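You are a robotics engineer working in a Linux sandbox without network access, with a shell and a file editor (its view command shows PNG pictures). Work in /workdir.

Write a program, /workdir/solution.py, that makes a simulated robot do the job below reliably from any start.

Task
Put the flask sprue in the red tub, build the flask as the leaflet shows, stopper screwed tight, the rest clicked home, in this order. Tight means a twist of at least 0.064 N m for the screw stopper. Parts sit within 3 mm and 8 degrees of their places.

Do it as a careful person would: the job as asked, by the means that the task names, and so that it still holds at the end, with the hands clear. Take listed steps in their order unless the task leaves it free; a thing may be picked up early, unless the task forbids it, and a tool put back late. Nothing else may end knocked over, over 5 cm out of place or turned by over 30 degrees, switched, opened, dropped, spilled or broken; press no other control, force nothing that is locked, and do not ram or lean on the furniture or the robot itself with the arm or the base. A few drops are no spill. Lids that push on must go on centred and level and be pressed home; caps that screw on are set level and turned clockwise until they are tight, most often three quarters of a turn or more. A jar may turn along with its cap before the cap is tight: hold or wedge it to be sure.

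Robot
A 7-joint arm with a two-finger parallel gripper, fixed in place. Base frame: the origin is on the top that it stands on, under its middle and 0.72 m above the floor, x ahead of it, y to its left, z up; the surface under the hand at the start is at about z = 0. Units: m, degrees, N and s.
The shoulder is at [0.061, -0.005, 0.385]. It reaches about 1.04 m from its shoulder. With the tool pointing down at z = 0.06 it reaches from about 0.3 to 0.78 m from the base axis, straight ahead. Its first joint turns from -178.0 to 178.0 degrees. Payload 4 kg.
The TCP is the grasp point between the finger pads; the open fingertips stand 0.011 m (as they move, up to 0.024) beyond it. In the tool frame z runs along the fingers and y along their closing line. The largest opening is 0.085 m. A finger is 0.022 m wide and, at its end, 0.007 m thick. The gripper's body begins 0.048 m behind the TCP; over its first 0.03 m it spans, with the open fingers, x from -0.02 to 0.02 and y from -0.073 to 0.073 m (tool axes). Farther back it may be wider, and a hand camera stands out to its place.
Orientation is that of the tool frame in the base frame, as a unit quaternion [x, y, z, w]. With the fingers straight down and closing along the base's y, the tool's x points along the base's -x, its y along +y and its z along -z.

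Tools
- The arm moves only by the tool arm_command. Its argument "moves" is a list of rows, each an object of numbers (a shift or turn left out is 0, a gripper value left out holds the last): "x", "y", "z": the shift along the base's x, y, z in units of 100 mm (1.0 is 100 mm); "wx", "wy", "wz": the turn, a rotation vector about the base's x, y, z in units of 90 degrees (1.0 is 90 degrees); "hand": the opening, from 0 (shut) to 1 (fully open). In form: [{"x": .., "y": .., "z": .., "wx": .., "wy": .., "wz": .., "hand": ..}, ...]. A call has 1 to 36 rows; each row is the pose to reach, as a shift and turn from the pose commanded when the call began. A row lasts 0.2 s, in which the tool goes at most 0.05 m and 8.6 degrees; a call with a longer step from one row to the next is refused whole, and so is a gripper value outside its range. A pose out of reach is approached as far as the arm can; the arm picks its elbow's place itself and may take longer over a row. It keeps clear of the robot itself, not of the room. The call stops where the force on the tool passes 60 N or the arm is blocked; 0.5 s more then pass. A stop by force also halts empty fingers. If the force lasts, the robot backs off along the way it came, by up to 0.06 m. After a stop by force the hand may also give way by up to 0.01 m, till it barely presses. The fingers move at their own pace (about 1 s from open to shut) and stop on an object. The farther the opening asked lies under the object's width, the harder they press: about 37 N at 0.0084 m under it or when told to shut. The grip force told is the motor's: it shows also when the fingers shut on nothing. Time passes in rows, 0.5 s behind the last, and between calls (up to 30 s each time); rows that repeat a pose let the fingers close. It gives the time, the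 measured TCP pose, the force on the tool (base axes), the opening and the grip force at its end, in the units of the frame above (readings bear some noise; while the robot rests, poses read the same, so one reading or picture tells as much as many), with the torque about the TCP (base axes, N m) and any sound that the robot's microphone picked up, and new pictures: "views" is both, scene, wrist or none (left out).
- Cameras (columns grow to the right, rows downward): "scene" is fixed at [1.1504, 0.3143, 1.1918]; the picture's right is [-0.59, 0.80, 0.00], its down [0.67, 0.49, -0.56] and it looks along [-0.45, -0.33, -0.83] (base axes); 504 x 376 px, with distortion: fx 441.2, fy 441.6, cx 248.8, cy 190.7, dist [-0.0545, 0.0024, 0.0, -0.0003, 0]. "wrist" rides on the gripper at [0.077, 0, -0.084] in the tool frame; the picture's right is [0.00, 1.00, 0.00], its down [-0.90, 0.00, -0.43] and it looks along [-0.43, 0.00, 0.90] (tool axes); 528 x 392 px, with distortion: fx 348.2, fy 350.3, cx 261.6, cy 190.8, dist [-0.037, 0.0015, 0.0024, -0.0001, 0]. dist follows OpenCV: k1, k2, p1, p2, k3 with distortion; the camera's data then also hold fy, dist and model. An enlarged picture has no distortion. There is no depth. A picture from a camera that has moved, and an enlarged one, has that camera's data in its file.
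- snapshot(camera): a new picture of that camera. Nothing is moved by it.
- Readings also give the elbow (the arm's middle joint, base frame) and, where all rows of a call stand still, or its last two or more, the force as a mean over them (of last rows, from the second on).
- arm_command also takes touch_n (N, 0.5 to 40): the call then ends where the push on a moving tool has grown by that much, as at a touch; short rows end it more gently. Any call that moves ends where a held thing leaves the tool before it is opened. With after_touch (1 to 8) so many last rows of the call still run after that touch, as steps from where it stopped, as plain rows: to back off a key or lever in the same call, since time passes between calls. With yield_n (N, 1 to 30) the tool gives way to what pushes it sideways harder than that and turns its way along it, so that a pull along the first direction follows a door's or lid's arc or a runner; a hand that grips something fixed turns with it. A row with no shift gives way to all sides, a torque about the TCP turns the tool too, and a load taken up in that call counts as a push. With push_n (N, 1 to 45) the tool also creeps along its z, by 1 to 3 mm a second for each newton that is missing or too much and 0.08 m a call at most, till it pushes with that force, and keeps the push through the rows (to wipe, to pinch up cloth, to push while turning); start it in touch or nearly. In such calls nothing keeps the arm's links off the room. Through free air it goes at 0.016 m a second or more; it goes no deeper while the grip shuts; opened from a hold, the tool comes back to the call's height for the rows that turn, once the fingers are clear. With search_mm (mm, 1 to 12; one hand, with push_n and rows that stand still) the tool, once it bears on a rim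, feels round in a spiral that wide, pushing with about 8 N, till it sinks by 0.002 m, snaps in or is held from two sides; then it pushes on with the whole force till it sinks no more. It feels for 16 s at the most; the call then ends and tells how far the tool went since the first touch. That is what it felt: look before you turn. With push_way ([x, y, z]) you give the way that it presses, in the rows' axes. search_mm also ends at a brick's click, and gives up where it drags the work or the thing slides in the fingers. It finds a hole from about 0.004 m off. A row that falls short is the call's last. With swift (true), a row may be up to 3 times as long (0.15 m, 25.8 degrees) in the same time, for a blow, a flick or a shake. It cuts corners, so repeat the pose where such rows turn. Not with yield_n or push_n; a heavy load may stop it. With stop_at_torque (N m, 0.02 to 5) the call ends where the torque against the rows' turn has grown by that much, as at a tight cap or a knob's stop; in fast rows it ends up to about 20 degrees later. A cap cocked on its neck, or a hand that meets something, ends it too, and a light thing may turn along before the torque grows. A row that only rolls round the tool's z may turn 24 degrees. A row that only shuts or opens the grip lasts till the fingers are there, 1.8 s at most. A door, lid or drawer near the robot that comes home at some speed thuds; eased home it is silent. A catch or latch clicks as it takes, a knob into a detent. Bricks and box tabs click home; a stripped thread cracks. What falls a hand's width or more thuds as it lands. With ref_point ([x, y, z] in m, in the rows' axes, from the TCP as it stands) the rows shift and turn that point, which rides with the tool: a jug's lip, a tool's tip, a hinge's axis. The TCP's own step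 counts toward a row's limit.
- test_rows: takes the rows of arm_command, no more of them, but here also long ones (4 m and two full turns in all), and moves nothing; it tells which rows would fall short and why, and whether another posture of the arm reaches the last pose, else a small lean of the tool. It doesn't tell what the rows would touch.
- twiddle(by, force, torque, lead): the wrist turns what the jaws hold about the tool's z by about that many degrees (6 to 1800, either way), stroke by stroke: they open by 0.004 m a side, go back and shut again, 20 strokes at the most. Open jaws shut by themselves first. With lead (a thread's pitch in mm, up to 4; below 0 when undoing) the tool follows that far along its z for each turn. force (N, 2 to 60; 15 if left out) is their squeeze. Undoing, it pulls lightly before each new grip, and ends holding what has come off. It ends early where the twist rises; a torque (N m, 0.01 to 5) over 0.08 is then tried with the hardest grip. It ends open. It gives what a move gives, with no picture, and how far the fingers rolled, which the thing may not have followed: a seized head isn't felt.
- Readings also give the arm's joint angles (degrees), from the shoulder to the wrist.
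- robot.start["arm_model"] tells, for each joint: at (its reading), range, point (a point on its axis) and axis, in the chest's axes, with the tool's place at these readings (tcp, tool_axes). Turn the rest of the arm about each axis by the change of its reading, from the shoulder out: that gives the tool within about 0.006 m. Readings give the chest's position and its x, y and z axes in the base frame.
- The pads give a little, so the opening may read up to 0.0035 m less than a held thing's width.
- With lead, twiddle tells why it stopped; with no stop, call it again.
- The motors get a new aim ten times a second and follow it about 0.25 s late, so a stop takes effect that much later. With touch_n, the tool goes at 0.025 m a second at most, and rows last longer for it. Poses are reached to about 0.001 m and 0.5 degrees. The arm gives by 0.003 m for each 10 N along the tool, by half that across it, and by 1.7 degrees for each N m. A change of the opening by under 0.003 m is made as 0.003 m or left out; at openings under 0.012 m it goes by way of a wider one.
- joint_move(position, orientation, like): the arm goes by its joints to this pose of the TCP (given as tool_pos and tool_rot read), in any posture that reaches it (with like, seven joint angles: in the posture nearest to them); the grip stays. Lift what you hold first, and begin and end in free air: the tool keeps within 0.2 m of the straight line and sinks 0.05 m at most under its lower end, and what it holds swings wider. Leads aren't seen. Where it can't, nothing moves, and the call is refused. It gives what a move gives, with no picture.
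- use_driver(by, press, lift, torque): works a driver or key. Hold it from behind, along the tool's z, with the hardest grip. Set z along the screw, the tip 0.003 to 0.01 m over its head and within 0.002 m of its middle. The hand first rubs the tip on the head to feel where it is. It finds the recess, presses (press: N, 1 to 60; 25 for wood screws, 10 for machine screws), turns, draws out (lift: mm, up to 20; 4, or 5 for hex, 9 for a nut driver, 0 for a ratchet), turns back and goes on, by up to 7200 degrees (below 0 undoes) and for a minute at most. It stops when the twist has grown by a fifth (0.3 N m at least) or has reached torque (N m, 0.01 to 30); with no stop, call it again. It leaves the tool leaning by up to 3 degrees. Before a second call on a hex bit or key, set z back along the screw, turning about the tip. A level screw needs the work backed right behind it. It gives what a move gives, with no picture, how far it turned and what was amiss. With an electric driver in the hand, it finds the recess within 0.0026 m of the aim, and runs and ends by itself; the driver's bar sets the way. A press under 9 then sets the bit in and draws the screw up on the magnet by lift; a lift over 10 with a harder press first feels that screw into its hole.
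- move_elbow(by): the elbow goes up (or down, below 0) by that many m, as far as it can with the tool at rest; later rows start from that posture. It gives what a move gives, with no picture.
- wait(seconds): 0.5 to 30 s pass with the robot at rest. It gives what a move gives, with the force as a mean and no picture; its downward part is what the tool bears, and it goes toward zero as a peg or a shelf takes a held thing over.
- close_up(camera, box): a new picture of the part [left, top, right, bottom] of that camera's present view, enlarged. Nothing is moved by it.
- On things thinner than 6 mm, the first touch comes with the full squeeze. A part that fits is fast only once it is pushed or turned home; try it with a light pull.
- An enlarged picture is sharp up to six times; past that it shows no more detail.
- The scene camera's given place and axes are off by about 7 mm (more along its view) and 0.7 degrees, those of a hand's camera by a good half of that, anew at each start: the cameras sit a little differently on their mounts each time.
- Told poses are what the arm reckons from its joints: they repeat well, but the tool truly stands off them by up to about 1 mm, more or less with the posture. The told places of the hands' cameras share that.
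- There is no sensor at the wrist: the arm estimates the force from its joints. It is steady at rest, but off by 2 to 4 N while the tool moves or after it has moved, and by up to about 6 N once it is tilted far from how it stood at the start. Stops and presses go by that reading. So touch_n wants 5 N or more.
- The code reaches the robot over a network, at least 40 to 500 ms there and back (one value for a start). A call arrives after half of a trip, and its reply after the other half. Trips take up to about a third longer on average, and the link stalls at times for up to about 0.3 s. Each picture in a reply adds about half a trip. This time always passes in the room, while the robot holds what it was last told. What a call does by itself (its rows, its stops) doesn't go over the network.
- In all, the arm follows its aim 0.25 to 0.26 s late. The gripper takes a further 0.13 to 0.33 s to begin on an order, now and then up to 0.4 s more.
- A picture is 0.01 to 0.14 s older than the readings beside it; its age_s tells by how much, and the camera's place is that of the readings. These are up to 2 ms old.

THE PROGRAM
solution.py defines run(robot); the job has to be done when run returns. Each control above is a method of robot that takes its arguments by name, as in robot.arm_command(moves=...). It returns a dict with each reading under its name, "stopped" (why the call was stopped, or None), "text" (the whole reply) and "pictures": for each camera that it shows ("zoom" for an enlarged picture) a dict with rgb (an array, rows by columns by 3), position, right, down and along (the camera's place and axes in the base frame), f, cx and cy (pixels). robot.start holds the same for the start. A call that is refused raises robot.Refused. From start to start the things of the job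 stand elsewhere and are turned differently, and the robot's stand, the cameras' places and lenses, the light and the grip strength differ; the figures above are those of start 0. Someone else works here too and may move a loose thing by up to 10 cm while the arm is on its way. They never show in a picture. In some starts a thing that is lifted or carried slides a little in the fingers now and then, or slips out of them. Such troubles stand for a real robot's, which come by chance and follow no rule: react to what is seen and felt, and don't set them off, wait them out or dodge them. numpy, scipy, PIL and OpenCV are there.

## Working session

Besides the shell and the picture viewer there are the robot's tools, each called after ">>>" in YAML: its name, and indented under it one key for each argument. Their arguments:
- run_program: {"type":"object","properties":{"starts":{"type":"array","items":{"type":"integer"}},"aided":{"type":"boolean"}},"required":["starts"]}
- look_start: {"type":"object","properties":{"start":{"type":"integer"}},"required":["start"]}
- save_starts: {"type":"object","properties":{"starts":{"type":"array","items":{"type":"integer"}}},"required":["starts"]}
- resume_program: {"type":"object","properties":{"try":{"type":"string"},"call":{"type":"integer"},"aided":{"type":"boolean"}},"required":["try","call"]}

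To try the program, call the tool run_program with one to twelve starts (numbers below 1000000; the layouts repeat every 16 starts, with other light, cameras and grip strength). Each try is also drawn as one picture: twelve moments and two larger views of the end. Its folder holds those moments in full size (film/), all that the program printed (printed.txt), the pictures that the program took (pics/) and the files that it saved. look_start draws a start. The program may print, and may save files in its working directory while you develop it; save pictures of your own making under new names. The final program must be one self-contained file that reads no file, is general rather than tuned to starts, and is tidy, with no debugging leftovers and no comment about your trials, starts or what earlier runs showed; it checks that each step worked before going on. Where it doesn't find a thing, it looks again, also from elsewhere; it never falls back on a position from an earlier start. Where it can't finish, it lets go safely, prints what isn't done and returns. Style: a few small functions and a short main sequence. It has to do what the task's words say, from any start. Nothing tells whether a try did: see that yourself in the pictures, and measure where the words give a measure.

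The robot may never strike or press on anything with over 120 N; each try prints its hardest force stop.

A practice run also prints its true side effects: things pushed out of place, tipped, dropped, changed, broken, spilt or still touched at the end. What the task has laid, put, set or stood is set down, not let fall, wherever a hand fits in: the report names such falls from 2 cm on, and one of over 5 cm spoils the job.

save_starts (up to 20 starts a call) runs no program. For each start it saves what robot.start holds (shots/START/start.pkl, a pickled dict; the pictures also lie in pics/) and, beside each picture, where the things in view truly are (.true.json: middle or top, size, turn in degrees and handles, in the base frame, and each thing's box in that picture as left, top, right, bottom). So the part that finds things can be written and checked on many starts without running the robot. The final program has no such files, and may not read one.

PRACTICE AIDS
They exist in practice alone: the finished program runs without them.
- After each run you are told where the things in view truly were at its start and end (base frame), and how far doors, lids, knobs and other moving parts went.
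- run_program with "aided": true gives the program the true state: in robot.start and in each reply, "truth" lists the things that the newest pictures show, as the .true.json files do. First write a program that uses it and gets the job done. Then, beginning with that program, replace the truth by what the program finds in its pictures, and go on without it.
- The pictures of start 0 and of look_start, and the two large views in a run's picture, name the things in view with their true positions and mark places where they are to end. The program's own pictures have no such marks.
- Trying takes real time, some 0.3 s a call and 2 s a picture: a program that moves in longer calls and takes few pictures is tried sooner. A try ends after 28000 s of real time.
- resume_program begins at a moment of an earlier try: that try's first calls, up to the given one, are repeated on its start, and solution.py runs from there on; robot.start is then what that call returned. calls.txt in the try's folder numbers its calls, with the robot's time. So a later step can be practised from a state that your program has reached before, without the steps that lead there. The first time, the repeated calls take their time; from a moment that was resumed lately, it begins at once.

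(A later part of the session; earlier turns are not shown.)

```bash
cd /workdir; cat src/00_head.py src/10_geom.py src/20_arm.py src/30_plan.py
```

```text
"""Take the sprue out of the flask's shell, put it in the tub and build the flask on its fixture."""
import contextlib
import itertools
import re
from dataclasses import dataclass

import cv2
import numpy as np
from scipy.optimize import least_squares
from scipy.spatial.transform import Rotation


class Trouble(Exception):
    """A step did not work."""


# ---------------------------------------------------------------- the parts

# Ranges of brightness, redness and blueness, counted from those of the table.
COLOURS = {
    "wood": [(-0.9, 0.45), (-0.07, 0.08), (-0.11, 0.08)],
    "red": [(-1.6, 0.2), (0.33, 0.9), (-0.06, 0.25)],
    "orange": [(-0.6, 0.6), (0.12, 0.5), (-0.5, -0.02)],
    "yellow": [(-2.2, 0.8), (-0.15, 0.14), (-1.6, -0.22)],
    "teal": [(-1.0, 0.55), (-0.9, -0.27), (0.1, 0.35)],
    "mint": [(-0.1, 0.9), (-0.7, -0.27), (0.1, 0.35)],
    "white": [(0.3, 1.2), (-0.25, -0.08), (-0.02, 0.3)],
    "paper": [(-0.5, 0.8), (-0.22, -0.09), (0.04, 0.25)],
    "black": [(-2.5, -0.15), (-0.24, -0.08), (0.1, 0.3)],
    "steel": [(-2.5, 1.2), (-0.25, -0.1), (0.12, 0.3)],
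}


@dataclass
class Part:
    """A turned part. Its section is in mm; entry, release and seat count from the table, all else from its underside."""
    colour: str
    section: list
    width: float            # across the place where it is gripped
    tip: float              # height of the fingertips in that grip
    entry: float = 0.0      # where it first meets the flask
    seat: float = 0.0       # where it is home
    release: float = 0.0    # where it is let go, if the fingers cannot follow it home
    aside: float = 0.0      # from its axis to the grip, if it is taken by its wall
    play: float = 0.014     # how much wider the hand opens round it
    snap: float = 0.0       # the push that clicks it home
    press: float = None     # the opening at which the fingertips bear on its top
    falls: tuple = ()       # the tilts in which it can be seen to have fallen over
    yaws: tuple = tuple(range(0, 360, 15))      # the ways round that the hand may take it

    def __post_init__(self):
        self.section = np.array(self.section) / 1000
        self.radius, self.height = self.section.max(axis=0)
        self.shoulder = self.section[self.section[:, 0] == self.radius, 1].max()
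        self.sharp = 0.07 if self.height > 0.18 else 0.12
        self.release, self.opening = self.release or self.seat, min(self.width + self.play, 0.085)


PARTS = {
    "sprue": Part("mint", [(0, 0), (3.7, 0), (3.7, 63), (0, 63)], width=0.008, tip=0.0205, falls=(90,)),
    "foot": Part("teal", [(0, 0), (49, 0), (49, 8), (43.2, 8), (43.2, 20), (41.4, 20), (41.4, 4), (24.2, 4),
                          (24.2, 14.2), (21.8, 14.2), (21.8, 4), (0, 4)],
                 width=0.0042, tip=0.0097, entry=0.013, seat=0.006, aside=0.0422, play=0.01),
    "cushion": Part("red", [(0, 3), (12, 3), (13, 0), (19, 0), (20.5, 1.5), (20.5, 18.5), (19, 20), (13, 20), (12, 17), (0, 17)],
                    width=0.041, tip=0.006, entry=0.0205, seat=0.010, release=0.0145, press=0.022, falls=(90,)),
    "liner": Part("steel", [(0, 0), (39, 0), (39, 131), (37, 141), (33, 149), (27.2, 155.3), (19, 155.3), (19, 169),
                            (16.2, 169), (14.8, 167.5), (14.8, 156), (36, 130), (36, 10), (0, 10)],
                  width=0.038, tip=0.157, entry=0.031, seat=0.0225, falls=(90,)),
    "collar": Part("black", [(19.4, 0), (27, 0), (27, 10), (19.4, 10)],
                   width=0.0105, tip=0.002, entry=0.1915, seat=0.178, release=0.1895, aside=0.0217, play=0.01, press=0.042),
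    "strainer": Part("yellow", [(0, 0), (14.4, 0), (14.4, 30), (19.1, 30), (19.1, 36), (18.2, 37), (13, 37), (13, 2), (0, 2)],
                     width=0.038, tip=0.023, entry=0.1915, seat=0.1615, release=0.166, press=0.022, falls=(81, 180)),
    "shell": Part("mint", [(45, 0), (48, 0), (48, 138), (46.3, 150), (43.2, 160), (39, 170), (34.4, 178.5), (31, 178.5),
                           (31, 185), (29.5, 186.5), (25.5, 186.5), (25.5, 195), (24.2, 195), (22.3, 192.5), (22.3, 185.5),
                           (20.6, 185), (20.6, 179), (31, 174), (45, 138)],
                  width=0.0515, tip=0.1875, entry=0.199, seat=0.014, snap=26.0, press=0.042, falls=(90,),
                  yaws=(60, 75, 90, 105, 120, 240, 255, 270, 285, 300)),
    "gasket": Part("white", [(16.4, 0), (22, 0), (22, 8), (16.4, 8)],
                   width=0.0092, tip=0.0013, entry=0.209, seat=0.199, release=0.2077, aside=0.0174, play=0.008, snap=30.0, press=0.021),
    "stopper": Part("white", [(0, 0), (16, 0), (16, 11), (21, 11), (21, 25), (12.4, 25), (11.4, 24), (11.4, 20), (7, 20),
                              (7, 10), (0, 10)],
                    width=0.042, tip=0.006, entry=0.209, seat=0.2005, release=0.2065, falls=(90, 180)),
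    "spring": Part("steel", [(4.2, 0), (6.6, 0), (6.6, 20), (4.2, 20)],
                   width=0.013, tip=0.009, entry=0.226, seat=0.211, release=0.2165, falls=(90,)),
    "button": Part("orange", [(0, 11), (7.3, 11), (7.3, 0), (11, 0), (11, 15), (10, 16), (0, 16)],
                   width=0.022, tip=0.007, entry=0.231, seat=0.220, snap=15.0, press=0.0, falls=(90, 180)),
    "inner cup": Part("teal", [(0, 28), (22.7, 28), (22.7, 0), (25, 0), (25, 28.2), (23.2, 30), (0, 30)],
                      width=0.050, tip=0.004, entry=0.236, seat=0.209, press=0.0, falls=(90, 180)),
    "cup": Part("white", [(0, 50), (26.6, 50), (26.6, 38), (32.4, 22), (32.4, 0), (34.6, 0), (34.6, 22), (28.8, 38), (28.8, 50),
                          (27.1, 52), (0, 52)],
                width=0.069, tip=0.004, entry=0.239, seat=0.194, release=0.195, snap=15.0, press=0.0, falls=(102, 180)),
}
ORDER = list(PARTS)[1:]


# ---------------------------------------------------------------- geometry

UP = np.array([0.0, 0.0, 1.0])
SHOULDER = np.array([0.06, 0.0, 0.385])
UPPER_ARM, FOREARM, HAND = 0.4208, 0.3143, 0.3095
CAMERA_AT = np.array([0.077, 0.0, -0.0845])
CAMERA_AXES = np.array([[0.0, -0.903, -0.43], [1.0, 0.0, 0.0], [0.0, -0.43, 0.903]])


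def turn(axis, degrees):
    axis = np.asarray(axis, float)
    return Rotation.from_rotvec(axis / np.linalg.norm(axis) * np.radians(degrees)).as_matrix()


def heading(degrees):
    return np.array([np.cos(np.radians(degrees)), np.sin(np.radians(degrees)), 0.0])


def bearing(vector):
    return np.degrees(np.arctan2(vector[1], vector[0]))


def wrap(degrees):
    return (degrees + 180.0) % 360.0 - 180.0


def attitude(yaw, lean=0.0):
    """Tool axes with a level closing line, the camera towards yaw and the fingers leaning that way."""
    out, s, c = heading(yaw), np.sin(np.radians(lean)), np.cos(np.radians(lean))
    return np.column_stack([c * out + s * UP, [out[1], -out[0], 0.0], s * out - c * UP])


def yaw_and_lean(axes):
    yaw = bearing(axes[:, 1]) + 90.0
    return yaw, np.degrees(np.arctan2(axes[:, 2] @ heading(yaw), -axes[2, 2]))


class Thing:
    """Where a thing is: the middle of its underside and its axes. Tilted by 90 degrees, its top points along its yaw."""

    def __init__(self, at, yaw=0.0, tilt=0.0, spin=0.0, axes=None):
        self.at = np.array(at, float)
        self.axes = turn(UP, yaw) @ turn([0, 1, 0], tilt) @ turn(UP, spin) if axes is None else axes
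        self.upright, self.lying = self.axes[2, 2] > 0.7, abs(self.axes[2, 2]) <= 0.7
        self.yaw = bearing(self.axes[:, 2 if self.lying else 0])

    def point(self, height):
        return self.at + height * self.axes[:, 2]

    def seen_from(self, position, axes):
        return Thing(axes.T @ (self.at - position), axes=axes.T @ self.axes)

    def carried_to(self, position, axes):
        return Thing(position + axes @ self.at, axes=axes @ self.axes)


def resting(part, spot, axes):
    """The part as it rests with these axes, its middle over the spot."""
    depth = part.section @ [np.hypot(*axes[2, :2]), -axes[2, 2]]
    return Thing(spot - part.height / 2 * axes[:, 2] * [1, 1, 0] + depth.max() * UP, axes=axes)


def carrying(hold, place):
    """The tool pose at which a thing, held so, is at this place."""
    axes = place.axes @ hold.axes.T
    return place.at - axes @ hold.at, axes


def fingertip(opening):
    """How far the fingertips stand beyond the TCP at this opening."""
    return np.sqrt(0.0575 ** 2 - (opening / 2 - 0.0057) ** 2) - 0.0328


def posture(position, axes, like=(0.0,) * 7):
    """The joint angles for this tool pose with the elbow up and the wrist turned most like that."""
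    arm = position - HAND * axes[:, 2] - SHOULDER
    span = np.linalg.norm(arm)
    bend = np.arccos(np.clip((span ** 2 - UPPER_ARM ** 2 - FOREARM ** 2) / (2 * UPPER_ARM * FOREARM), -1.0, 1.0))
    lift = np.arccos(arm[2] / span) - np.arctan2(FOREARM * np.sin(bend), UPPER_ARM + FOREARM * np.cos(bend))
    local = attitude(bearing(arm), 180.0 - np.degrees(lift + bend)).T @ axes
    wrists = [np.degrees([np.arctan2(side * local[1, 2], -side * local[0, 2]),
                          side * np.arccos(np.clip(local[2, 2], -1.0, 1.0)),
                          np.arctan2(side * local[2, 1], side * local[2, 0])]) for side in (1, -1)]
    wrist = min(wrists, key=lambda angles: abs(angles[0] - like[4]))
    return np.r_[bearing(arm), np.degrees(lift), 0.0, np.degrees(bend), wrist]


def stance(joints):
    """Tool position, tool axes, elbow and wrist at these joint angles."""
    angles = np.radians(joints) * [1, 1, -1, 1, -1, 1, -1]
    axes, points = np.eye(3), [SHOULDER]
    for length, pair in zip((UPPER_ARM, FOREARM, HAND), angles[:6].reshape(3, 2)):
        axes = axes @ Rotation.from_euler("ZY", pair).as_matrix()
        points.append(points[-1] + length * axes[:, 2])
    return points[3], axes @ turn(UP, 180.0 - joints[6]), points[1], points[2]


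def within_reach(position, axes):
    """The nearest position on the same level at which the wrist is neither too far nor too near."""
    arm = position - HAND * axes[:, 2] - SHOULDER
    least, most = np.sqrt(np.maximum(np.array([0.272, 0.724]) ** 2 - arm[2] ** 2, 0.01))
    out = np.hypot(arm[0], arm[1])
    return position + heading(bearing(arm)) * (np.clip(out, least, most) - out)


def supple(position, axes, margin=0.0):
    """Whether the wrist's joints stay clear of their ends at this pose."""
    return (np.abs(posture(position, axes)[4:]) < np.array([170.0, 114.0, 170.0]) - margin).all()


def reachable(position, axes):
    """Whether the tool can take this pose and rise from it."""
    return all(np.allclose(within_reach(p, axes), p) and supple(p, axes, [20, 3, 3]) for p in (position, position + 0.06 * UP))


def line(start, end, step):
    """The poses from one pose to another, close enough together to be the rows of a move."""
    shift, spin = end[0] - start[0], Rotation.from_matrix(end[1] @ start[1].T).as_rotvec()
    count = int(max(np.linalg.norm(shift) / step, np.degrees(np.linalg.norm(spin)) / 7.5)) + 1
    return [(start[0] + shift * k, Rotation.from_rotvec(spin * k).as_matrix() @ start[1]) for k in np.arange(1, count + 1) / count]


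# ---------------------------------------------------------------- the arm

class Arm:
    """The robot's controls in metres and tool axes, with the latest readings and sounds."""

    def __init__(self, robot):
        self.robot, self.heard, self.mount, self.lens = robot, [], np.zeros(6), robot.start["pictures"]["wrist"]
        self.holding, self.hold, self.asked, self.wood = None, None, 0.085, None
        self.read(robot.start)

    def read(self, reply):
        self.position = np.array(reply["tool_pos"])
        self.axes = Rotation.from_quat(reply["tool_rot"]).as_matrix()
        self.force = np.array(reply["wrist_force"])
        self.opening, self.squeeze, self.joints = reply["grip_width"], reply["finger_force"], reply["joint angles"]
        self.stopped = reply["stopped"] or ("out of reach" if "out of reach" in reply["text"] else None)
        self.heard += re.findall(r"heard: (.*)", reply["text"])
        return reply

    def follow(self, poses, opening=None, step=0.04, **options):
        """Pass through the poses along straight lines. False if the arm was stopped on the way."""
        self.asked = self.asked if opening is None else opening
        poses = [pose for leg in zip([(self.position, self.axes), *poses], poses) for pose in line(*leg, step)]
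        for first in range(0, len(poses), 36):
            rows = []
            for position, axes in poses[first:first + 36]:
                spin = Rotation.from_matrix(axes @ self.axes.T).as_rotvec(degrees=True)
                numbers = np.r_[(position - self.position) * 10, spin / 90].tolist()
                rows.append(dict(zip(("x", "y", "z", "wx", "wy", "wz"), numbers)))
                if opening is not None:
                    rows[-1]["hand"] = float(np.clip(opening / 0.085, 0.0, 1.0))
            self.read(self.robot.arm_command(moves=rows, **options))
            if self.stopped:
                return False
        return True

    def move(self, position, axes=None, step=0.03, **options):
        return self.follow([(position, self.axes if axes is None else axes)], step=step, **options)

    def settle(self, position, axes):
        """Go there, then make up for what the arm fell short."""
        return self.move(position, axes) and self.move(position, axes)

    def rise(self, by, **options):
        return self.move(self.position + by * UP, **options)

    def grip(self, opening):
        self.follow([(self.position, self.axes)], opening=opening)

    def gripping(self):
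        return self.opening > self.asked + 0.002

    def has_heard(self, sound):
        return any(sound in sounds for sounds in self.heard)

    def push(self, force, rows=6, **options):
        """Press straight down with this force."""
        self.follow([(self.position, self.axes)] * rows, push_n=force, push_way=[0, 0, -1], **options)

    def swing(self, goal):
        """Go to this posture by the joints, in short legs, so that the elbow stays up."""
        way = np.abs(goal - self.joints)
        there = way.max() < 12 and np.linalg.norm(stance(goal)[0] - self.position) < 0.01
        for joints in () if there else np.linspace(self.joints, goal, int(way[:6].max() / 50) + 2)[1:]:
            position, axes = stance(joints)[:2]
            try:
                self.read(self.robot.joint_move(position=position.tolist(), like=joints.tolist(),
                                                orientation=Rotation.from_matrix(axes).as_quat().tolist()))
            except self.robot.Refused:
                self.move(position, axes)
            if self.stopped:
                return False
        return True

    def look(self, at=None, size=0.0):
        """A picture from the hand's camera, enlarged to show a ball of this size round that point."""
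        rows, across = self.lens["rgb"].shape[:2]
        box = np.array([0, 0, across, rows])
        if at is not None:
            seen = (at - self.position - self.axes @ CAMERA_AT) @ self.axes @ CAMERA_AXES
            half = np.clip(self.lens["f"] * size / 2 / seen[2] / rows, 0.085, 0.5) * box[2:]
            middle = np.clip(seen[:2] / seen[2] * self.lens["f"] + box[2:] / 2, half, box[2:] - half)
            box = np.r_[middle - half, middle + half].astype(int)
        return View(self.robot.close_up(camera="wrist", box=box.tolist())["pictures"]["zoom"], self)


# ---------------------------------------------------------------- room to move

ENOUGH = 0.005
STAND = [(0.06, 0.0, 0.055, 0.42), (-0.07, 0.165, 0.04, 2.0), (0.0, 0.0, 0.125, 0.06)]
PLATE_MIDDLE, PLATE_HALF = np.array([0.01, 0.042, 0.0]), np.array([0.111, 0.173, 0.103])


def columns(name, thing):
    """Upright cylinders (x, y, radius, top) that cover the thing; with the leaflet, the wall behind it too."""
    if name == "leaflet":
        spots = [(-0.016 - back, b, 0.022, 0.04 + 0.235 * min(1, back / 0.14))
                 for back in np.linspace(0, 0.17, 8) for b in np.linspace(-0.2, 0.2, 17)]
        spots += [(-0.24, b, 0.04, 2.0) for b in np.linspace(-0.7, 0.7, 29)]
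    elif name == "tub":
        spots = [(a, b, 0.013, 0.046) for a in np.linspace(-0.047, 0.047, 7) for b in np.linspace(-0.047, 0.047, 7)]
    elif name == "fixture":
        spots = [(a, b, 0.012, 0.0105 if min(abs(a), abs(b)) > 0.05 else 0.006)
                 for a in np.linspace(-0.055, 0.055, 8) for b in np.linspace(-0.055, 0.055, 8)] + [(0, 0, 0.056, 0.013)]
    elif name == "shell" and thing.lying:
        spots = ([(a, b, 0.025, 0.097) for a in np.linspace(0.018, 0.135, 7) for b in (-0.024, 0.024)]
                 + [(0.15, 0, 0.042, 0.09), (0.172, 0, 0.03, 0.078)]
                 + [(a, 0, 0.007, 0.053) for a in np.linspace(0.2, 0.245, 6)]
                 + [(a, b, 0.015, 0.04) for a in np.linspace(0.055, 0.13, 5) for b in (-0.066, 0.066)])
    elif thing.lying:
        part = PARTS[name]
        spots = [(a, 0, part.radius, 2 * part.radius) for a in np.linspace(0.1, 0.9, 5) * part.height]
    elif name == "shell":
        spots = [(0, 0, 0.049, 0.17), (0, 0, 0.038, 0.187), (0, 0, 0.03, 0.195), (0, 0, 0.006, 0.248),
                 (0.06, 0, 0.012, 0.143), (0.078, 0, 0.012, 0.143)]
    elif name == "liner":
        spots = [(0, 0, 0.039, 0.156), (0, 0, 0.02, 0.169)]
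    else:
        spots = [(0, 0, PARTS[name].radius, PARTS[name].height)]
    ahead, left, base = heading(thing.yaw), heading(thing.yaw + 90), thing.at[2] * thing.upright
    return [(*(thing.at + a * ahead + b * left)[:2], radius, base + top) for a, b, radius, top in spots]


def obstacles(things, but=()):
    return np.array(STAND + [c for name, thing in things.items() if name not in but for c in columns(name, thing)])


def hand_balls(opening):
    """Balls (x, y, z, radius) in the tool frame that cover the fingers, the gripper, the cameras and the wrist."""
    tip, half = fingertip(opening), opening / 2
    finger = [(half + 0.006, tip - back, 0.0065) for back in (0.006, 0.016, 0.027)]
    finger += [(half + 0.017, tip - 0.047, 0.012), (0.034 + 0.62 * half, -0.052, 0.013), (0.048 + 0.25 * half, -0.075, 0.013)]
    balls = [(x, side * y, z, radius) for y, z, radius in finger for x in (-0.006, 0.006) for side in (-1, 1)]
    balls += [(0, y, -0.07, 0.021) for y in (-0.018, 0.018)] + [(0.06, y, -0.148, 0.026) for y in (-0.022, 0.022)]
    balls += [(-0.044, 0, -0.102, 0.02), (0.084, 0, -0.095, 0.02), (0, 0, -0.125, 0.04)]
    return np.array(balls + [(0, 0, z, 0.045) for z in (-0.17, -0.215, -0.26, -0.31)])


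def gap(balls, blocks):
    """The least distance from the balls to the cylinders and to the plate of the robot's stand."""
    across = np.hypot(balls[:, None, 0] - blocks[:, 0], balls[:, None, 1] - blocks[:, 1]) - blocks[:, 2]
    plate = (np.abs(balls[:, :3] - PLATE_MIDDLE) - PLATE_HALF).max(axis=1)
    return (np.c_[np.maximum(across, balls[:, None, 2] - blocks[:, 3]), plate] - balls[:, 3:]).min()


def room(position, axes, opening, blocks):
    """How far hand and forearm stay from the obstacles, and all but the fingers from the table."""
    elbow, wrist = stance(posture(position, axes))[2:]
    balls = hand_balls(opening)
    balls[:, :3] = position + balls[:, :3] @ axes.T
    balls = np.vstack([balls, np.c_[np.linspace(wrist, elbow, 6), np.full(6, 0.048)]])
    return min(gap(balls, blocks), (balls[12:, 2] - balls[12:, 3]).min())


def climb(position, axes, height):
    """Poses straight up to this height, drawn in where the arm is too short, as far as the wrist can follow."""
    levels = np.linspace(position[2], height, int(abs(height - position[2]) / 0.035) + 2)
    poses = [(within_reach(np.r_[position[:2], z], axes), axes) for z in levels]
    return poses[:1] + list(itertools.takewhile(lambda pose: supple(*pose), poses[1:]))


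def chord(start, end, height):
    """Postures in short legs from one to the other, with the tool on a straight line at this height as far as the arm allows."""
    def miss(arm, wrist, aim):
        return (stance(np.r_[arm[:2], 0.0, arm[2], wrist])[0] - SHOULDER - aim) * [1, 1, 3]

    count, postures = int(np.abs(end - start)[:6].max() / 45) + 2, []
    first, last = (stance(joints)[0] - SHOULDER for joints in (start, end))
    for joints, aim, swing in zip(*(np.linspace(*pair, count) for pair in ((start, end), (first, last), (bearing(first), bearing(last))))):
        out = max(np.hypot(*aim[:2]), min(np.hypot(*first[:2]), np.hypot(*last[:2]), 0.35))
        aim = out * heading(swing) + max(aim[2], height - SHOULDER[2]) * UP
        low, high = np.array([-175.0, min(start[1], end[1], 0.0), 10.0]), np.array([175.0, 120.0, 138.0])
        joints[[0, 1, 3]] = least_squares(miss, np.clip(joints[[0, 1, 3]], low, high), bounds=(low, high), args=(joints[4:], aim),
                                          x_scale=100.0, xtol=1e-3).x
        postures.append(joints)
    return postures


def travel(arm, position, axes, blocks, opening=None):
    """Rise, swing over everything and come down at the pose."""
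    widest, load = max(arm.opening, opening or 0.0), load_balls(arm.holding, arm.hold)

    def clearance(at, turned):
        balls = np.c_[at + load[:, :3] @ turned.T, load[:, 3]]
        return min((balls[:, 2] - balls[:, 3]).min(), gap(balls, blocks), room(at, turned, widest, blocks), 0.02)

    best = -np.inf
    for height in np.arange(min(max(arm.position[2], position[2]), 0.55), 0.6, 0.02):
        ways = climb(arm.position, arm.axes, height), climb(position, axes, height)[::-1]
        ends = posture(*ways[0][-1], arm.joints), posture(*ways[1][0])
        over = [ends[0], *chord(*ends, height), ends[1]]
        least = min(clearance(*stance(joints)[:2]) for leg in zip(over[1:-2], over[2:-1]) for joints in np.linspace(*leg, 10))
        if least > best + 0.002:
            best, (up, down), postures = least, ways, over
        if best > 0.0175:
            break
    if best < min(clearance(*up[-1]), 0.0) - 0.002:
        raise Trouble("there is no free way for the arm")
    if not (arm.follow(up[1:]) and all(map(arm.swing, postures)) and arm.follow(down, None if arm.holding else opening)):
        raise Trouble(f"the arm was stopped on its way: {arm.stopped}")


def load_balls(name, hold):
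    """Balls in the tool frame that cover what the hand holds."""
    if name not in ORDER:
        return np.array([[0.0, 0.0, 0.01, 0.035 if name else 0.015]])
    part = PARTS[name]
    balls = [(*hold.point(height), part.radius) for height in np.linspace(part.radius, max(part.radius, part.tip), 4)]
    return np.array(balls + ([(*hold.point(0.09), 0.088)] if name == "shell" else []))


def grip_pose(part, thing, yaw, lean):
    """Where the tool stands when it holds the part. Yaw and lean count in the part's own axes, turned over if it is upside down."""
    axes, side, tip = attitude(yaw, lean), 1.0 if lean >= 0 else -1.0, part.tip
    beyond = np.interp(abs(lean), [0, 45, 65, 80], [-0.011, -0.001, 0.004, 0.013])
    if not thing.upright:
        if not thing.lying:
            thing, tip = Thing(thing.point(part.height)), part.height - part.shoulder - 0.005
        short = max(beyond + 0.002 + 0.022 * -axes[2, 2] - part.radius, 0.0)
        beyond, tip = beyond - short, max(tip + 1.4 * short * axes[2, 2], 0.002)
    position = tip * UP + side * beyond * heading(yaw) + axes @ [side * 0.011, part.aside, -fingertip(part.width)]
    return thing.at + thing.axes @ position, thing.axes @ axes


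def ease(pose, opening, blocks):
    """The room round the hand, as far as it matters, less a little for a twisted wrist."""
    if not reachable(*pose):
        return -1.0
    return min(room(*pose, opening, blocks), 0.018) - 1e-5 * np.abs(posture(*pose)[4::2]).sum()


def vantage(spot, distance, blocks):
    """The easiest and most upright pose from which the open fingers point at the spot from this far."""
    attitudes = [attitude(yaw, lean) for lean in (0, 20, -20, 40, -40, 60) for yaw in range(0, 360, 30)]
    return max(((spot - distance * axes[:, 2], axes) for axes in attitudes), key=lambda pose: ease(pose, 0.085, blocks) - 0.01 * pose[1][2, 2])


def best_grip(part, places, blocks, lean=0):
    """The easiest grip with this lean that suits all these places, as (ease, yaw, lean)."""
    yaws = [bearing(-places[0].axes[2]) + 180 * (lean < 0)] if places[0].lying else part.yaws
    return max((min(ease(grip_pose(part, place, yaw, lean), part.opening, blocks) for place in places), yaw, lean) for yaw in yaws)


def grips(name, thing, blocks):
    """The grips (ease, yaw, lean) that leave room for the hand: the roomy ones with the best lean first."""
    sizes = range(0, 66, 10) if thing.upright else (80, 85, 90, 75) if PARTS[name].height > 0.06 else (45, 55, 35, 90)
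    found = [grip for size in sizes
             for grip in sorted((best_grip(PARTS[name], [thing], blocks, lean) for lean in {size, -size}), reverse=True)]
    return sorted((grip for grip in found if grip[0] > 0.001), key=lambda grip: -min(grip[0], ENOUGH))


def best_turn(part, hold, spot, blocks):
    """The easiest way to have the held part stand at this spot, as (ease, place).

    A short part that is not held from above can only be laid down, such that the hand can take it again from its top.
    """
    def free(place):
        again = max(best_grip(part, [place], blocks, lean)[0] for lean in (45, -45)) if place.lying else 1.0
        return min(ease(carrying(hold, place), part.opening, blocks), again), place

    across, along = hold.axes[::2, 2]
    axes = attitude(0, np.degrees(np.arctan(along / across))) @ hold.axes if along > -0.3 and part.height < 0.1 else np.eye(3)
    return max((free(resting(part, spot, turn(UP, yaw) @ axes)) for yaw in range(0, 360, 15)), key=lambda pair: pair[0])


def free_place(name, hold, table, blocks, near):
    """A roomy place on the table, near these points, where the held part can be set down and taken again; or None."""
    part, grid = PARTS[name], level_grid((0.12, -0.7), (0.8, 0.7), cell=0.015).reshape(-1, 3)
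    spots = np.array([spot for spot in grid
                      if 0.3 < np.linalg.norm((spot - SHOULDER)[:2]) < 0.66 and inside(table, spot) > part.radius + 0.03])
    wide = blocks[:, 2] + 0.03 * (blocks[:, 3] > 0.08) + 0.04 * (name == "shell") * (blocks[:, 3] > 0.03)
    gaps = (np.linalg.norm(spots[:, None, :2] - blocks[:, :2], axis=2) - wide).min(axis=1) - part.radius
    merit = np.minimum(gaps, 0.035) - 0.02 * sum(np.linalg.norm(spots - point, axis=1) for point in near)
    best = 0.0, None
    for index in [index for index in np.argsort(-merit) if gaps[index] > 0.008][:80]:
        free, place = best_turn(part, hold, spots[index], blocks)
        if place.upright:
            free = min(free, best_grip(part, [place], blocks)[0] - ENOUGH / 2)
        best = (free, place) if free > best[0] + 0.001 else best
        if free > 1.4 * ENOUGH:
            break
    return best[1]
```

```bash
cd /workdir; cat src/40_see.py src/45_find.py
```

```text
# ---------------------------------------------------------------- pictures

CELL = 0.002
ROUND = np.array([heading(angle) for angle in range(0, 360, 20)])


class View:
    """A picture with its camera, whose mount is corrected by what the arm has measured."""

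    def __init__(self, picture, arm):
        self.picture, self.rgb, self.known = picture, picture["rgb"].astype(np.float32), {}
        self.tones = tones(cv2.GaussianBlur(self.rgb, (0, 0), 0.7))
        arm.wood = wood_tone(self.tones) if arm.wood is None else arm.wood
        self.tones -= arm.wood
        self.remount(arm.mount)
        self.free = np.ones(self.rgb.shape[:2], np.float32)
        for block in finger_blocks(arm.opening):
            corners = self.project(arm.position + block @ arm.axes.T)
            cv2.fillConvexPoly(self.free, cv2.convexHull(corners.astype(np.int32)), 0.0)

    def remount(self, mount):
        told = Rotation.from_matrix(np.column_stack([self.picture[key] for key in ("right", "down", "along")]))
        self.origin = self.picture["position"] + told.apply(mount[:3])
        self.axes = (told * Rotation.from_rotvec(mount[3:])).as_matrix()
        return self

    def project(self, points):
        seen = (points - self.origin) @ self.axes
        return seen[..., :2] / np.maximum(seen[..., 2:], 0.01) * self.picture["f"] + [self.picture["cx"], self.picture["cy"]]

    def on_level(self, pixels, height):
        rays = (pixels - [self.picture["cx"], self.picture["cy"]]) / self.picture["f"] @ self.axes[:, :2].T + self.axes[:, 2]
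        return self.origin + rays * (height - self.origin[2]) / rays[..., 2:]

    def likeness(self, colour):
        """For each pixel, from 0 to 1, how well it has this colour."""
        if colour not in self.known:
            low, high = np.float32(COLOURS[colour]).T
            off = np.maximum(np.maximum(low - self.tones, self.tones - high), 0) / np.float32([0.25, 0.05, 0.06])
            self.known[colour] = np.exp(-(off * off).sum(axis=2)) * self.free
        return self.known[colour]

    def sample(self, image, points):
        """The image's values at a two-dimensional array of points; zero outside the picture."""
        return cv2.remap(image, self.project(points).astype(np.float32), None, cv2.INTER_LINEAR)


def finger_blocks(opening):
    """The corners, in the tool frame, of blocks that cover the pads and their links."""
    half, tip = opening / 2, fingertip(opening)
    pad = [(0.011, half - 0.001, half + 0.009, tip), (0.012, half - 0.001, half + 0.0145, tip - 0.006),
           (0.012, half - 0.001, half + 0.0145, tip - 0.04)]
    link = [(0.012, half + 0.006, half + 0.018, tip - 0.018), (0.018, half + 0.004, half + 0.034, tip - 0.042),
            (0.02, 0.008, half + 0.04, -0.06)]
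    return [np.array([(x * deep, side * y, z) for deep, *ys, z in block for y in ys for x in (-1, 1)])
            for block in (pad, link) for side in (-1, 1)]


def tones(rgb):
    """Brightness, redness and blueness, as logarithms."""
    red, green, blue = np.moveaxis(np.log(rgb + 8.0), -1, 0)
    return np.stack([green, red - green, blue - green], axis=-1)


def wood_tone(picture):
    """The tones of the table in a picture of it: those of the warmest colour that fills much of its brighter half."""
    pixels = picture.reshape(-1, 3)
    bright = pixels[pixels[:, 0] > np.median(pixels[:, 0])]
    warm = np.array_split(bright[np.argsort(bright[:, 1] - bright[:, 2])], 5)[3]
    return np.median(pixels[(np.abs(pixels - np.median(warm, axis=0)) < [0.5, 0.06, 0.08]).all(axis=1)], axis=0)


def level_grid(low, high, height=0.0, cell=CELL):
    x, y = np.meshgrid(np.arange(low[0], high[0], cell), np.arange(low[1], high[1], cell))
    return np.stack([x, y, np.full_like(x, height)], axis=-1)


def hull(points):
    return cv2.convexHull(np.float32(points[:, :2]))


def inside(polygon, point):
    return cv2.pointPolygonTest(polygon, (float(point[0]), float(point[1])), True)


def find_table(views, spot, fixture):
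    """The outline of the wooden top round this spot, as far as the views show it; square with the fixture, if that is known."""
    grid = level_grid(spot - 0.9, spot + 0.9, cell=0.006)
    wood = np.max([view.sample(view.likeness("wood") * (view.tones[..., 0] > -0.35), grid) for view in views], axis=0)
    patches = cv2.connectedComponents(cv2.morphologyEx(np.uint8(wood > 0.8), cv2.MORPH_OPEN, np.ones((5, 5))))[1]
    large = np.flatnonzero(np.bincount(patches[(np.linalg.norm(grid - spot, axis=2) < 0.55) & (patches > 0)]) > 500)
    points = np.vstack([spot + 0.05 * ROUND, grid[np.isin(patches, large)]])
    if fixture:
        points = points @ fixture.axes
        points = np.array(list(itertools.product(*zip(points.min(axis=0), points.max(axis=0))))) @ fixture.axes.T
    return hull(points)


def next_station(table, views, blocks):
    """The pose, high up and well within the table's edges, that shows the most of what these views show least."""
    cells = np.array([cell for cell in level_grid((-1, -1), (1, 1), cell=0.04).reshape(-1, 3)
                      if inside(table, cell) > -0.1 and 0.15 < np.linalg.norm(cell) < 1.05])

    def shows(origin, axes):
        seen = (cells - origin) @ axes
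        across, down = np.abs(seen[:, 0] / seen[:, 2]), seen[:, 1] / seen[:, 2]
        return (across < 0.65) & (down > -0.5) & (down < np.where(across < 0.3, 0.5, 0.12))

    def merit(pose):
        eye = pose[0] + pose[1] @ CAMERA_AT
        again = any(np.linalg.norm(eye - view.origin) < 0.07 for view in views)
        return wanted @ shows(eye, pose[1] @ CAMERA_AXES) + 800 * min(inside(table, eye) - 0.17, 0.0) - 300 * again

    wanted = 0.25 ** sum(shows(view.origin, view.axes).astype(int) for view in views) * np.ones(len(cells))
    poses = [(SHOULDER * [1, 1, 0] + out * heading(swing) + 0.42 * UP, attitude(swing, lean))
             for out, lean in ((0.29, 0), (0.34, 10), (0.39, 15), (0.5, 20), (0.61, 20), (0.72, 25)) for swing in range(-150, 151, 6)]
    return next(pose for pose in sorted(poses, key=merit, reverse=True) if room(*pose, 0.085, blocks) > 0.035)


# ---------------------------------------------------------------- fitting outlines

def outline(section, eye):
    """The visible creases and limbs of a turned part, as points and tangents in its own frame."""
    points, tangents, sides = [], [], np.roll(section, -1, axis=0) - section
    for (r, z), before, (wider, higher) in zip(section, np.roll(sides, 1, axis=0), sides):
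        outs = np.array([heading(angle) for angle in np.linspace(0, 360, int(3000 * r), endpoint=False)]).reshape(-1, 3)
        facing = [up * (outs @ eye - r) - out * (eye[2] - z) for out, up in (before, (wider, higher))]
        outs = outs[(facing[0] * facing[1] < 0) | (abs(wrap(bearing((wider, higher)) - bearing(before))) > 25)]
        points += list(r * outs + z * UP)
        tangents += list(np.cross(UP, outs))
        cosine = (r + wider / higher * (eye[2] - z)) / (np.hypot(*eye[:2]) + 1e-6) if r > 0 and higher > 0 else 1.0
        for side in (-1, 1) if abs(cosine) < 1 else ():
            out = heading(bearing(eye) + side * np.degrees(np.arccos(cosine)))
            for up in np.arange(0.001, higher, 0.002):
                points.append((r + wider / higher * up) * out + (z + up) * UP)
                tangents.append(UP + wider / higher * out)
    points, solid = np.array(points), np.zeros((1100, 300), np.uint8)
    solid = cv2.erode(cv2.fillPoly(solid, [np.int32(section * 5000 + [0, 5])], 1), np.ones((3, 3)))
    sight = (eye - points) / np.linalg.norm(eye - points, axis=1, keepdims=True)
    rays = points[:, None] + sight[:, None] * np.linspace(0.022, 0.46, 120)[:, None] ** 2
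    places = np.stack([np.hypot(rays[..., 0], rays[..., 1]), rays[..., 2] + 0.001], axis=-1) * 5000
    seen = ~cv2.remap(solid, places.astype(np.float32), None, cv2.INTER_NEAREST).any(axis=1)
    return points[seen], np.array(tangents)[seen]


def edge_scores(view, section, thing, twists, blur):
    """For each small twist (shift, turn) of the thing: how well its outline then lies on edges of the picture."""
    points, tangents = (local @ thing.axes.T for local in outline(section, (view.origin - thing.at) @ thing.axes))
    free = view.sample(view.free, (thing.at + points)[None])[0] > 0.99
    if free.sum() < 0.25 * len(free):
        return np.zeros(len(twists))
    points, tangents = points[free], tangents[free]
    along = view.project(thing.at + points + 1e-4 * tangents) - view.project(thing.at + points)
    u, v = (along / np.linalg.norm(along, axis=1, keepdims=True)).T
    smooth = cv2.GaussianBlur(tones(view.rgb), (0, 0), blur) * np.float32([0.3, 0.45, 0.45]) * blur
    right, down = cv2.Sobel(smooth, -1, 1, 0), cv2.Sobel(smooth, -1, 0, 1)
    tensor = np.dstack([(right * right).sum(2), (right * down).sum(2), (down * down).sum(2)])
    arms = points - thing.axes[:, 2] * section[:, 1].max() / 2
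    moved = thing.at + points + twists[:, None, :3] + np.cross(twists[:, None, 3:], arms)
    contrast = np.sqrt(np.abs((view.sample(tensor, moved) * np.c_[v * v, -2 * u * v, u * u]).sum(axis=2)))
    return (contrast / (contrast + 0.12)).mean(axis=1)


def fit(views, section, thing, freedoms):
    """The pose, within these twists either way, at which the outline fits best, and how well it stands out."""
    pixel = np.linalg.norm(views[0].origin - thing.point(section[:, 1].max())) / views[0].picture["f"]
    freedoms, middle = np.array(freedoms, float), section[:, 1].max() / 2

    def scores(twists, blur):
        return np.mean([edge_scores(view, section, thing, twists, max(1.0, blur / pixel)) for view in views], axis=0)

    for steps, scale in ((7 if len(freedoms) < 3 else 4, 1.0), (3, 0.25), (2, 0.07), (2, 0.02)):
        twists = np.array(list(itertools.product(np.linspace(-scale, scale, 2 * steps + 1), repeat=len(freedoms)))) @ freedoms
        best = twists[np.argmax(scores(twists, 0.5 * np.abs(twists[:, :3]).max() / steps) - 1e-3 * np.linalg.norm(twists, axis=1))]
        thing = twisted(thing, middle, best)
    around = scores(np.array(shifts(*(size * heading(angle) for size in (0.0, 0.004, 0.007) for angle in range(0, 360, 45)))), 0.0003)
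    return thing, around[0] - around[8:].mean()


def twisted(thing, height, twist):
    """The thing after a small shift and a small turn about its axis's point at this height."""
    axes = Rotation.from_rotvec(twist[3:]).as_matrix() @ thing.axes
    return Thing(thing.point(height) + twist[:3] - height * axes[:, 2], axes=axes)


def shifts(*vectors):
    return [np.r_[vector, 0, 0, 0] for vector in vectors]


def turns(*vectors):
    return [np.r_[0, 0, 0, vector] for vector in vectors]


# ---------------------------------------------------------------- finding things

def square(half):
    return lambda ahead, left: np.maximum(np.abs(ahead), np.abs(left)) - half


def ring(inner, outer):
    return lambda ahead, left: np.maximum(np.hypot(ahead, left) - outer, inner - np.hypot(ahead, left))


def side_view(part):
    """The shape of a part that lies on its side."""
    rim = part.section[np.flatnonzero(part.section[:, 1] == 0)[-1]:np.argmax(part.section[:, 1]) + 1]
    return lambda ahead, left: np.maximum(np.abs(left) - np.interp(ahead + part.height / 2, rim[:, 1], rim[:, 0]),
                                          np.abs(ahead) - part.height / 2)


def leaflet_foot(ahead, left):
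    """The shape of the strip along the leaflet's lower edge; what lies behind it does not count."""
    return np.where(ahead > -0.03, np.maximum(ahead, np.abs(left) - 0.21), 1.0)


def matches(views, area, colour, level, shape, reach, yaws=(0.0,), count=1, margin=0.12):
    """The places (score, point, yaw) in the area where this shape, on this level, has the colour and stands out from the table."""
    corners = area.reshape(-1, 2)
    grid = level_grid(corners.min(axis=0) - 0.2, corners.max(axis=0) + 0.2, level)
    sums = np.float32([0.0, 0.0, 0.002])
    for view in views:
        weight = np.float32((view.origin[2] - level) / np.linalg.norm(view.origin - grid, axis=2, keepdims=True)) ** 8
        sums = sums + weight * view.sample(np.dstack([view.likeness(colour), view.likeness("wood"), view.free]), grid)
    own, wood = sums[..., 0] / sums[..., 2], sums[..., 1] / sums[..., 2]
    reach, best, turned, found = np.ceil(reach / CELL + 6) * CELL, np.zeros_like(own), np.zeros_like(own), []
    for yaw in yaws:
        local = level_grid((-reach, -reach), (reach + CELL / 2,) * 2) @ turn(UP, yaw)
        outside = shape(local[..., 0], local[..., 1])
        core, rim = (mask / mask.sum() for mask in (outside < -0.0005, (outside > 0.003) & (outside < 0.011)))
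        score = cv2.filter2D(own, -1, core - 0.7 * rim) * (0.6 + 0.4 * cv2.filter2D(wood, -1, rim))
        best, turned = np.maximum(best, score), np.where(score > best, yaw, turned)
    while len(found) < count and best.max() > 0.1:
        cell = np.unravel_index(np.argmax(best), best.shape)
        if inside(area, grid[cell]) > -margin:
            found.append((float(best[cell]), grid[cell] * [1, 1, 0], float(turned[cell])))
        best[np.linalg.norm(grid - grid[cell], axis=2) < 0.025] = -1.0
    return found


FITTINGS = {
    "fixture": dict(colour="black", level=0.006, shape=square(0.065), reach=0.093, yaws=range(0, 90, 3), margin=-0.06),
    "tub": dict(colour="red", level=0.03, shape=square(0.056), reach=0.08, yaws=range(0, 90, 5)),
    "leaflet": dict(colour="paper", level=0.004, shape=leaflet_foot, reach=0.215, yaws=range(0, 360, 3), margin=-0.03),
}


def find_fittings(views, area, names):
    """The fixture, the tub and the leaflet, as far as the pictures show them."""
    return {name: Thing(at, yaw) for name in names for score, at, yaw in matches(views, area, **FITTINGS[name]) if score > 0.3}


def silhouette_score(views, part, thing):
    """How much more of the part's colour there is inside its silhouette than just round it."""
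    skin = thing.at + (part.section[:, None, :1] * ROUND + part.section[:, None, 1:] * UP).reshape(-1, 3) @ thing.axes.T
    own, shown = np.zeros(3), np.ones(3)
    for view in views:
        rim = np.int32(hull(view.project(skin)).round())
        (left, top), (right, bottom) = np.maximum([rim.min(axis=(0, 1)) - 8, rim.max(axis=(0, 1)) + 8], 0)
        zones = np.zeros_like(view.free[top:bottom, left:right], np.uint8)
        if zones.size:
            cv2.fillConvexPoly(cv2.polylines(zones, [rim - [left, top]], True, 1, 10), rim - [left, top], 2)
            own += np.bincount(zones.ravel(), view.likeness(part.colour)[top:bottom, left:right].ravel(), 3)
            shown += np.bincount(zones.ravel(), view.free[top:bottom, left:right].ravel(), 3)
    return (own / shown) @ [0, -1, 1]


def slide_to_silhouette(views, part, thing):
    """Slide and turn the thing over the table while its silhouette fits better; returns (score, thing)."""
    best = silhouette_score(views, part, thing), thing
    for step in part.radius * np.array([0.5, 0.5, 0.25, 0.25, 0.12, 0.12, 0.06]):
        tries = [twisted(best[1], part.height / 2, sign * twist) for twist in on_table(part, best[1], step) for sign in (1, -1)]
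        best = max([best, *((silhouette_score(views, part, other), other) for other in tries)], key=lambda pair: pair[0])
    return best


def sightings(views, area, name, fallen, expected):
    """The likeliest places of a part, by its colour and then by its outline, as (score, thing).

    A hollow part that is upside down shows most edges of the upright one too, so that pose gets a head start.
    """
    part = PARTS[name]
    widest = part.section[part.section[:, 0] > 0.8 * part.radius]
    outer, level = widest[np.argmax(widest[:, 1])]
    places = matches(views, area, part.colour, level, ring(part.section[:, 0].min() if part.aside else -1.0, outer), outer, count=3)
    guesses, found = [(score, Thing(at)) for score, at, _ in places], []
    if fallen and part.falls:
        lying = matches(views, area, part.colour, part.radius, side_view(part), np.hypot(part.radius, part.height / 2), range(0, 360, 5))
        lying = [(score, at, yaw + by) for score, at, yaw in lying for by in range(0, 360, 60 if part.height < 0.06 else 180)]
        guesses = [slide_to_silhouette(views, part, resting(part, at, Thing(at, yaw, tilt, 61.0).axes))
                   for tilt in (0, *part.falls) for _, at, yaw in (lying if tilt % 180 else places)]
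    for score, thing in guesses + [(silhouette_score(views, part, thing), thing) for thing in expected]:
        top = thing.point(part.height)[None, None]
        near = sorted((view for view in views if view.sample(view.free, top)[0, 0] > 0.5),
                      key=lambda view: np.linalg.norm(view.origin - top))[:2]
        if near:
            thing, sharp = max((fit([view], part.section, thing, on_table(part, thing, 0.008)) for view in near), key=lambda pair: pair[1])
            found.append((score + 2 * sharp + 0.13 * (thing.axes[2, 2] < -0.7), thing))
    return found


def on_table(part, thing, by):
    """The freedoms of a part that rests on a level surface."""
    return shifts([by, 0, 0], [0, by, 0]) + (turns([0, 0, by / (0.01 + part.height / 2)]) if thing.lying else [])


def covers(name, thing, point):
    spots = np.array(columns(name, thing))
    return (np.linalg.norm(spots[:, :2] - point[:2], axis=1) < spots[:, 2] - 0.004).any()


def find_parts(views, area, names, things, fallen):
    """Enter the named parts among the things, each at its likeliest place that nothing else takes up; returns their scores."""
    seen = [(score, name, thing) for name in names
            for score, thing in sightings(views, area, name, name in fallen, [things[name]] if name in things else [])]
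    scores = {}
    for score, name, thing in sorted(seen, key=lambda entry: -entry[0]):
        taken = any(covers(other, there, thing.point(0.01)) for other, there in things.items() if other not in names or other in scores)
        if score > 0.4 and name not in scores and not taken:
            things[name], scores[name] = thing, score
    return scores


def find_handle(views, shell):
    """The yaw at which a narrow bar of the shell's colour stands out from it, and how clearly."""
    yaws = np.arange(0.0, 360.0, 0.5)
    ahead, left = (np.array([heading(yaw + by) for yaw in yaws])[:, None] for by in (0, 90))
    bar = shell.at + 0.134 * UP + ahead * np.linspace(0.056, 0.078, 10)[:, None]
    scores = 0.0
    for view in views:
        colour = np.maximum(view.likeness("mint"), view.likeness("teal"))
        own, *beside = (np.mean([view.sample(colour, bar + by * left).mean(axis=1) for by in offsets], axis=0)
                        for offsets in (np.linspace(-0.007, 0.007, 8), np.linspace(0.008, 0.012, 4), np.linspace(-0.012, -0.008, 4)))
        scores += np.maximum(own - np.maximum(*beside), 0)
    near = np.abs(wrap(yaws - yaws[np.argmax(scores)])) < 8
    return bearing(np.maximum(scores[near] - scores.max() / 2, 0) @ ahead[near, 0]), scores.max()


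# ---------------------------------------------------------------- calibration

def bolts(x, y, yaw):
    return np.array([[x, y, 0.0093] + 0.0752 * heading(yaw + corner) for corner in (45, 135, 225, 315)])


def bright_spots(view):
    """The middles of the bright spots that are as large and as round as a bolt's head."""
    grey, scale = cv2.GaussianBlur(view.rgb.min(axis=2), (0, 0), 0.7), view.picture["f"] / view.origin[2]
    window = np.ones((int(0.016 * scale) | 1,) * 2)
    top, ground = cv2.dilate(grey, window), cv2.morphologyEx(grey, cv2.MORPH_OPEN, window)
    _, _, boxes, middles = cv2.connectedComponentsWithStats(np.uint8((grey > (top + ground) / 2) & (top > 1.5 * ground + 10)))
    return [middle for (_, _, wide, high, size), middle in zip(boxes, middles)
            if 25e-6 < size / scale ** 2 < 130e-6 and max(wide, high) < 1.5 * min(wide, high) and size > 0.55 * wide * high]


def calibrate(arm, fixture):
    """Measure the fixture and the camera's mount together, from the four bolts as seen from five poses."""
    seen, swing = [], bearing(fixture.at - SHOULDER)
    for aside, height, yaw in ((0.06, 0.31, -90), (0, 0.2, -90), (0, 0.2, 0), (0, 0.2, 90), (-0.06, 0.31, 90)):
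        travel(arm, fixture.at + aside * heading(swing + 90) + height * UP, attitude(swing + yaw), obstacles({}))
        view = arm.look(fixture.at, 0.19)
        seen += [(view, number, spot) for spot in bright_spots(view)
                 for number, bolt in enumerate(bolts(*fixture.at[:2], fixture.yaw))
                 if np.linalg.norm(view.on_level(spot, bolt[2]) - bolt) < 0.02]

    def misses(guess):
        pixels = [view.remount(guess[3:]).project(bolts(*guess[:3])[number]) - spot for view, number, spot in seen]
        return np.r_[np.ravel(pixels), guess[3:6] / 0.013, guess[6:] / 0.023]

    guess = np.r_[fixture.at[:2], fixture.yaw, arm.mount]
    for loss in ("soft_l1", "cauchy"):
        guess = least_squares(misses, guess, x_scale=[1e-3, 1e-3, 0.1] + [1e-3] * 6, loss=loss).x
    if (np.abs(misses(guess)[:-6].reshape(-1, 2)).max(axis=1, initial=0) < 1.5).sum() < 9:
        raise Trouble("the fixture's bolts were not seen")
    arm.mount = guess[3:]
    return Thing(np.r_[guess[:2], 0.0], guess[2])
```

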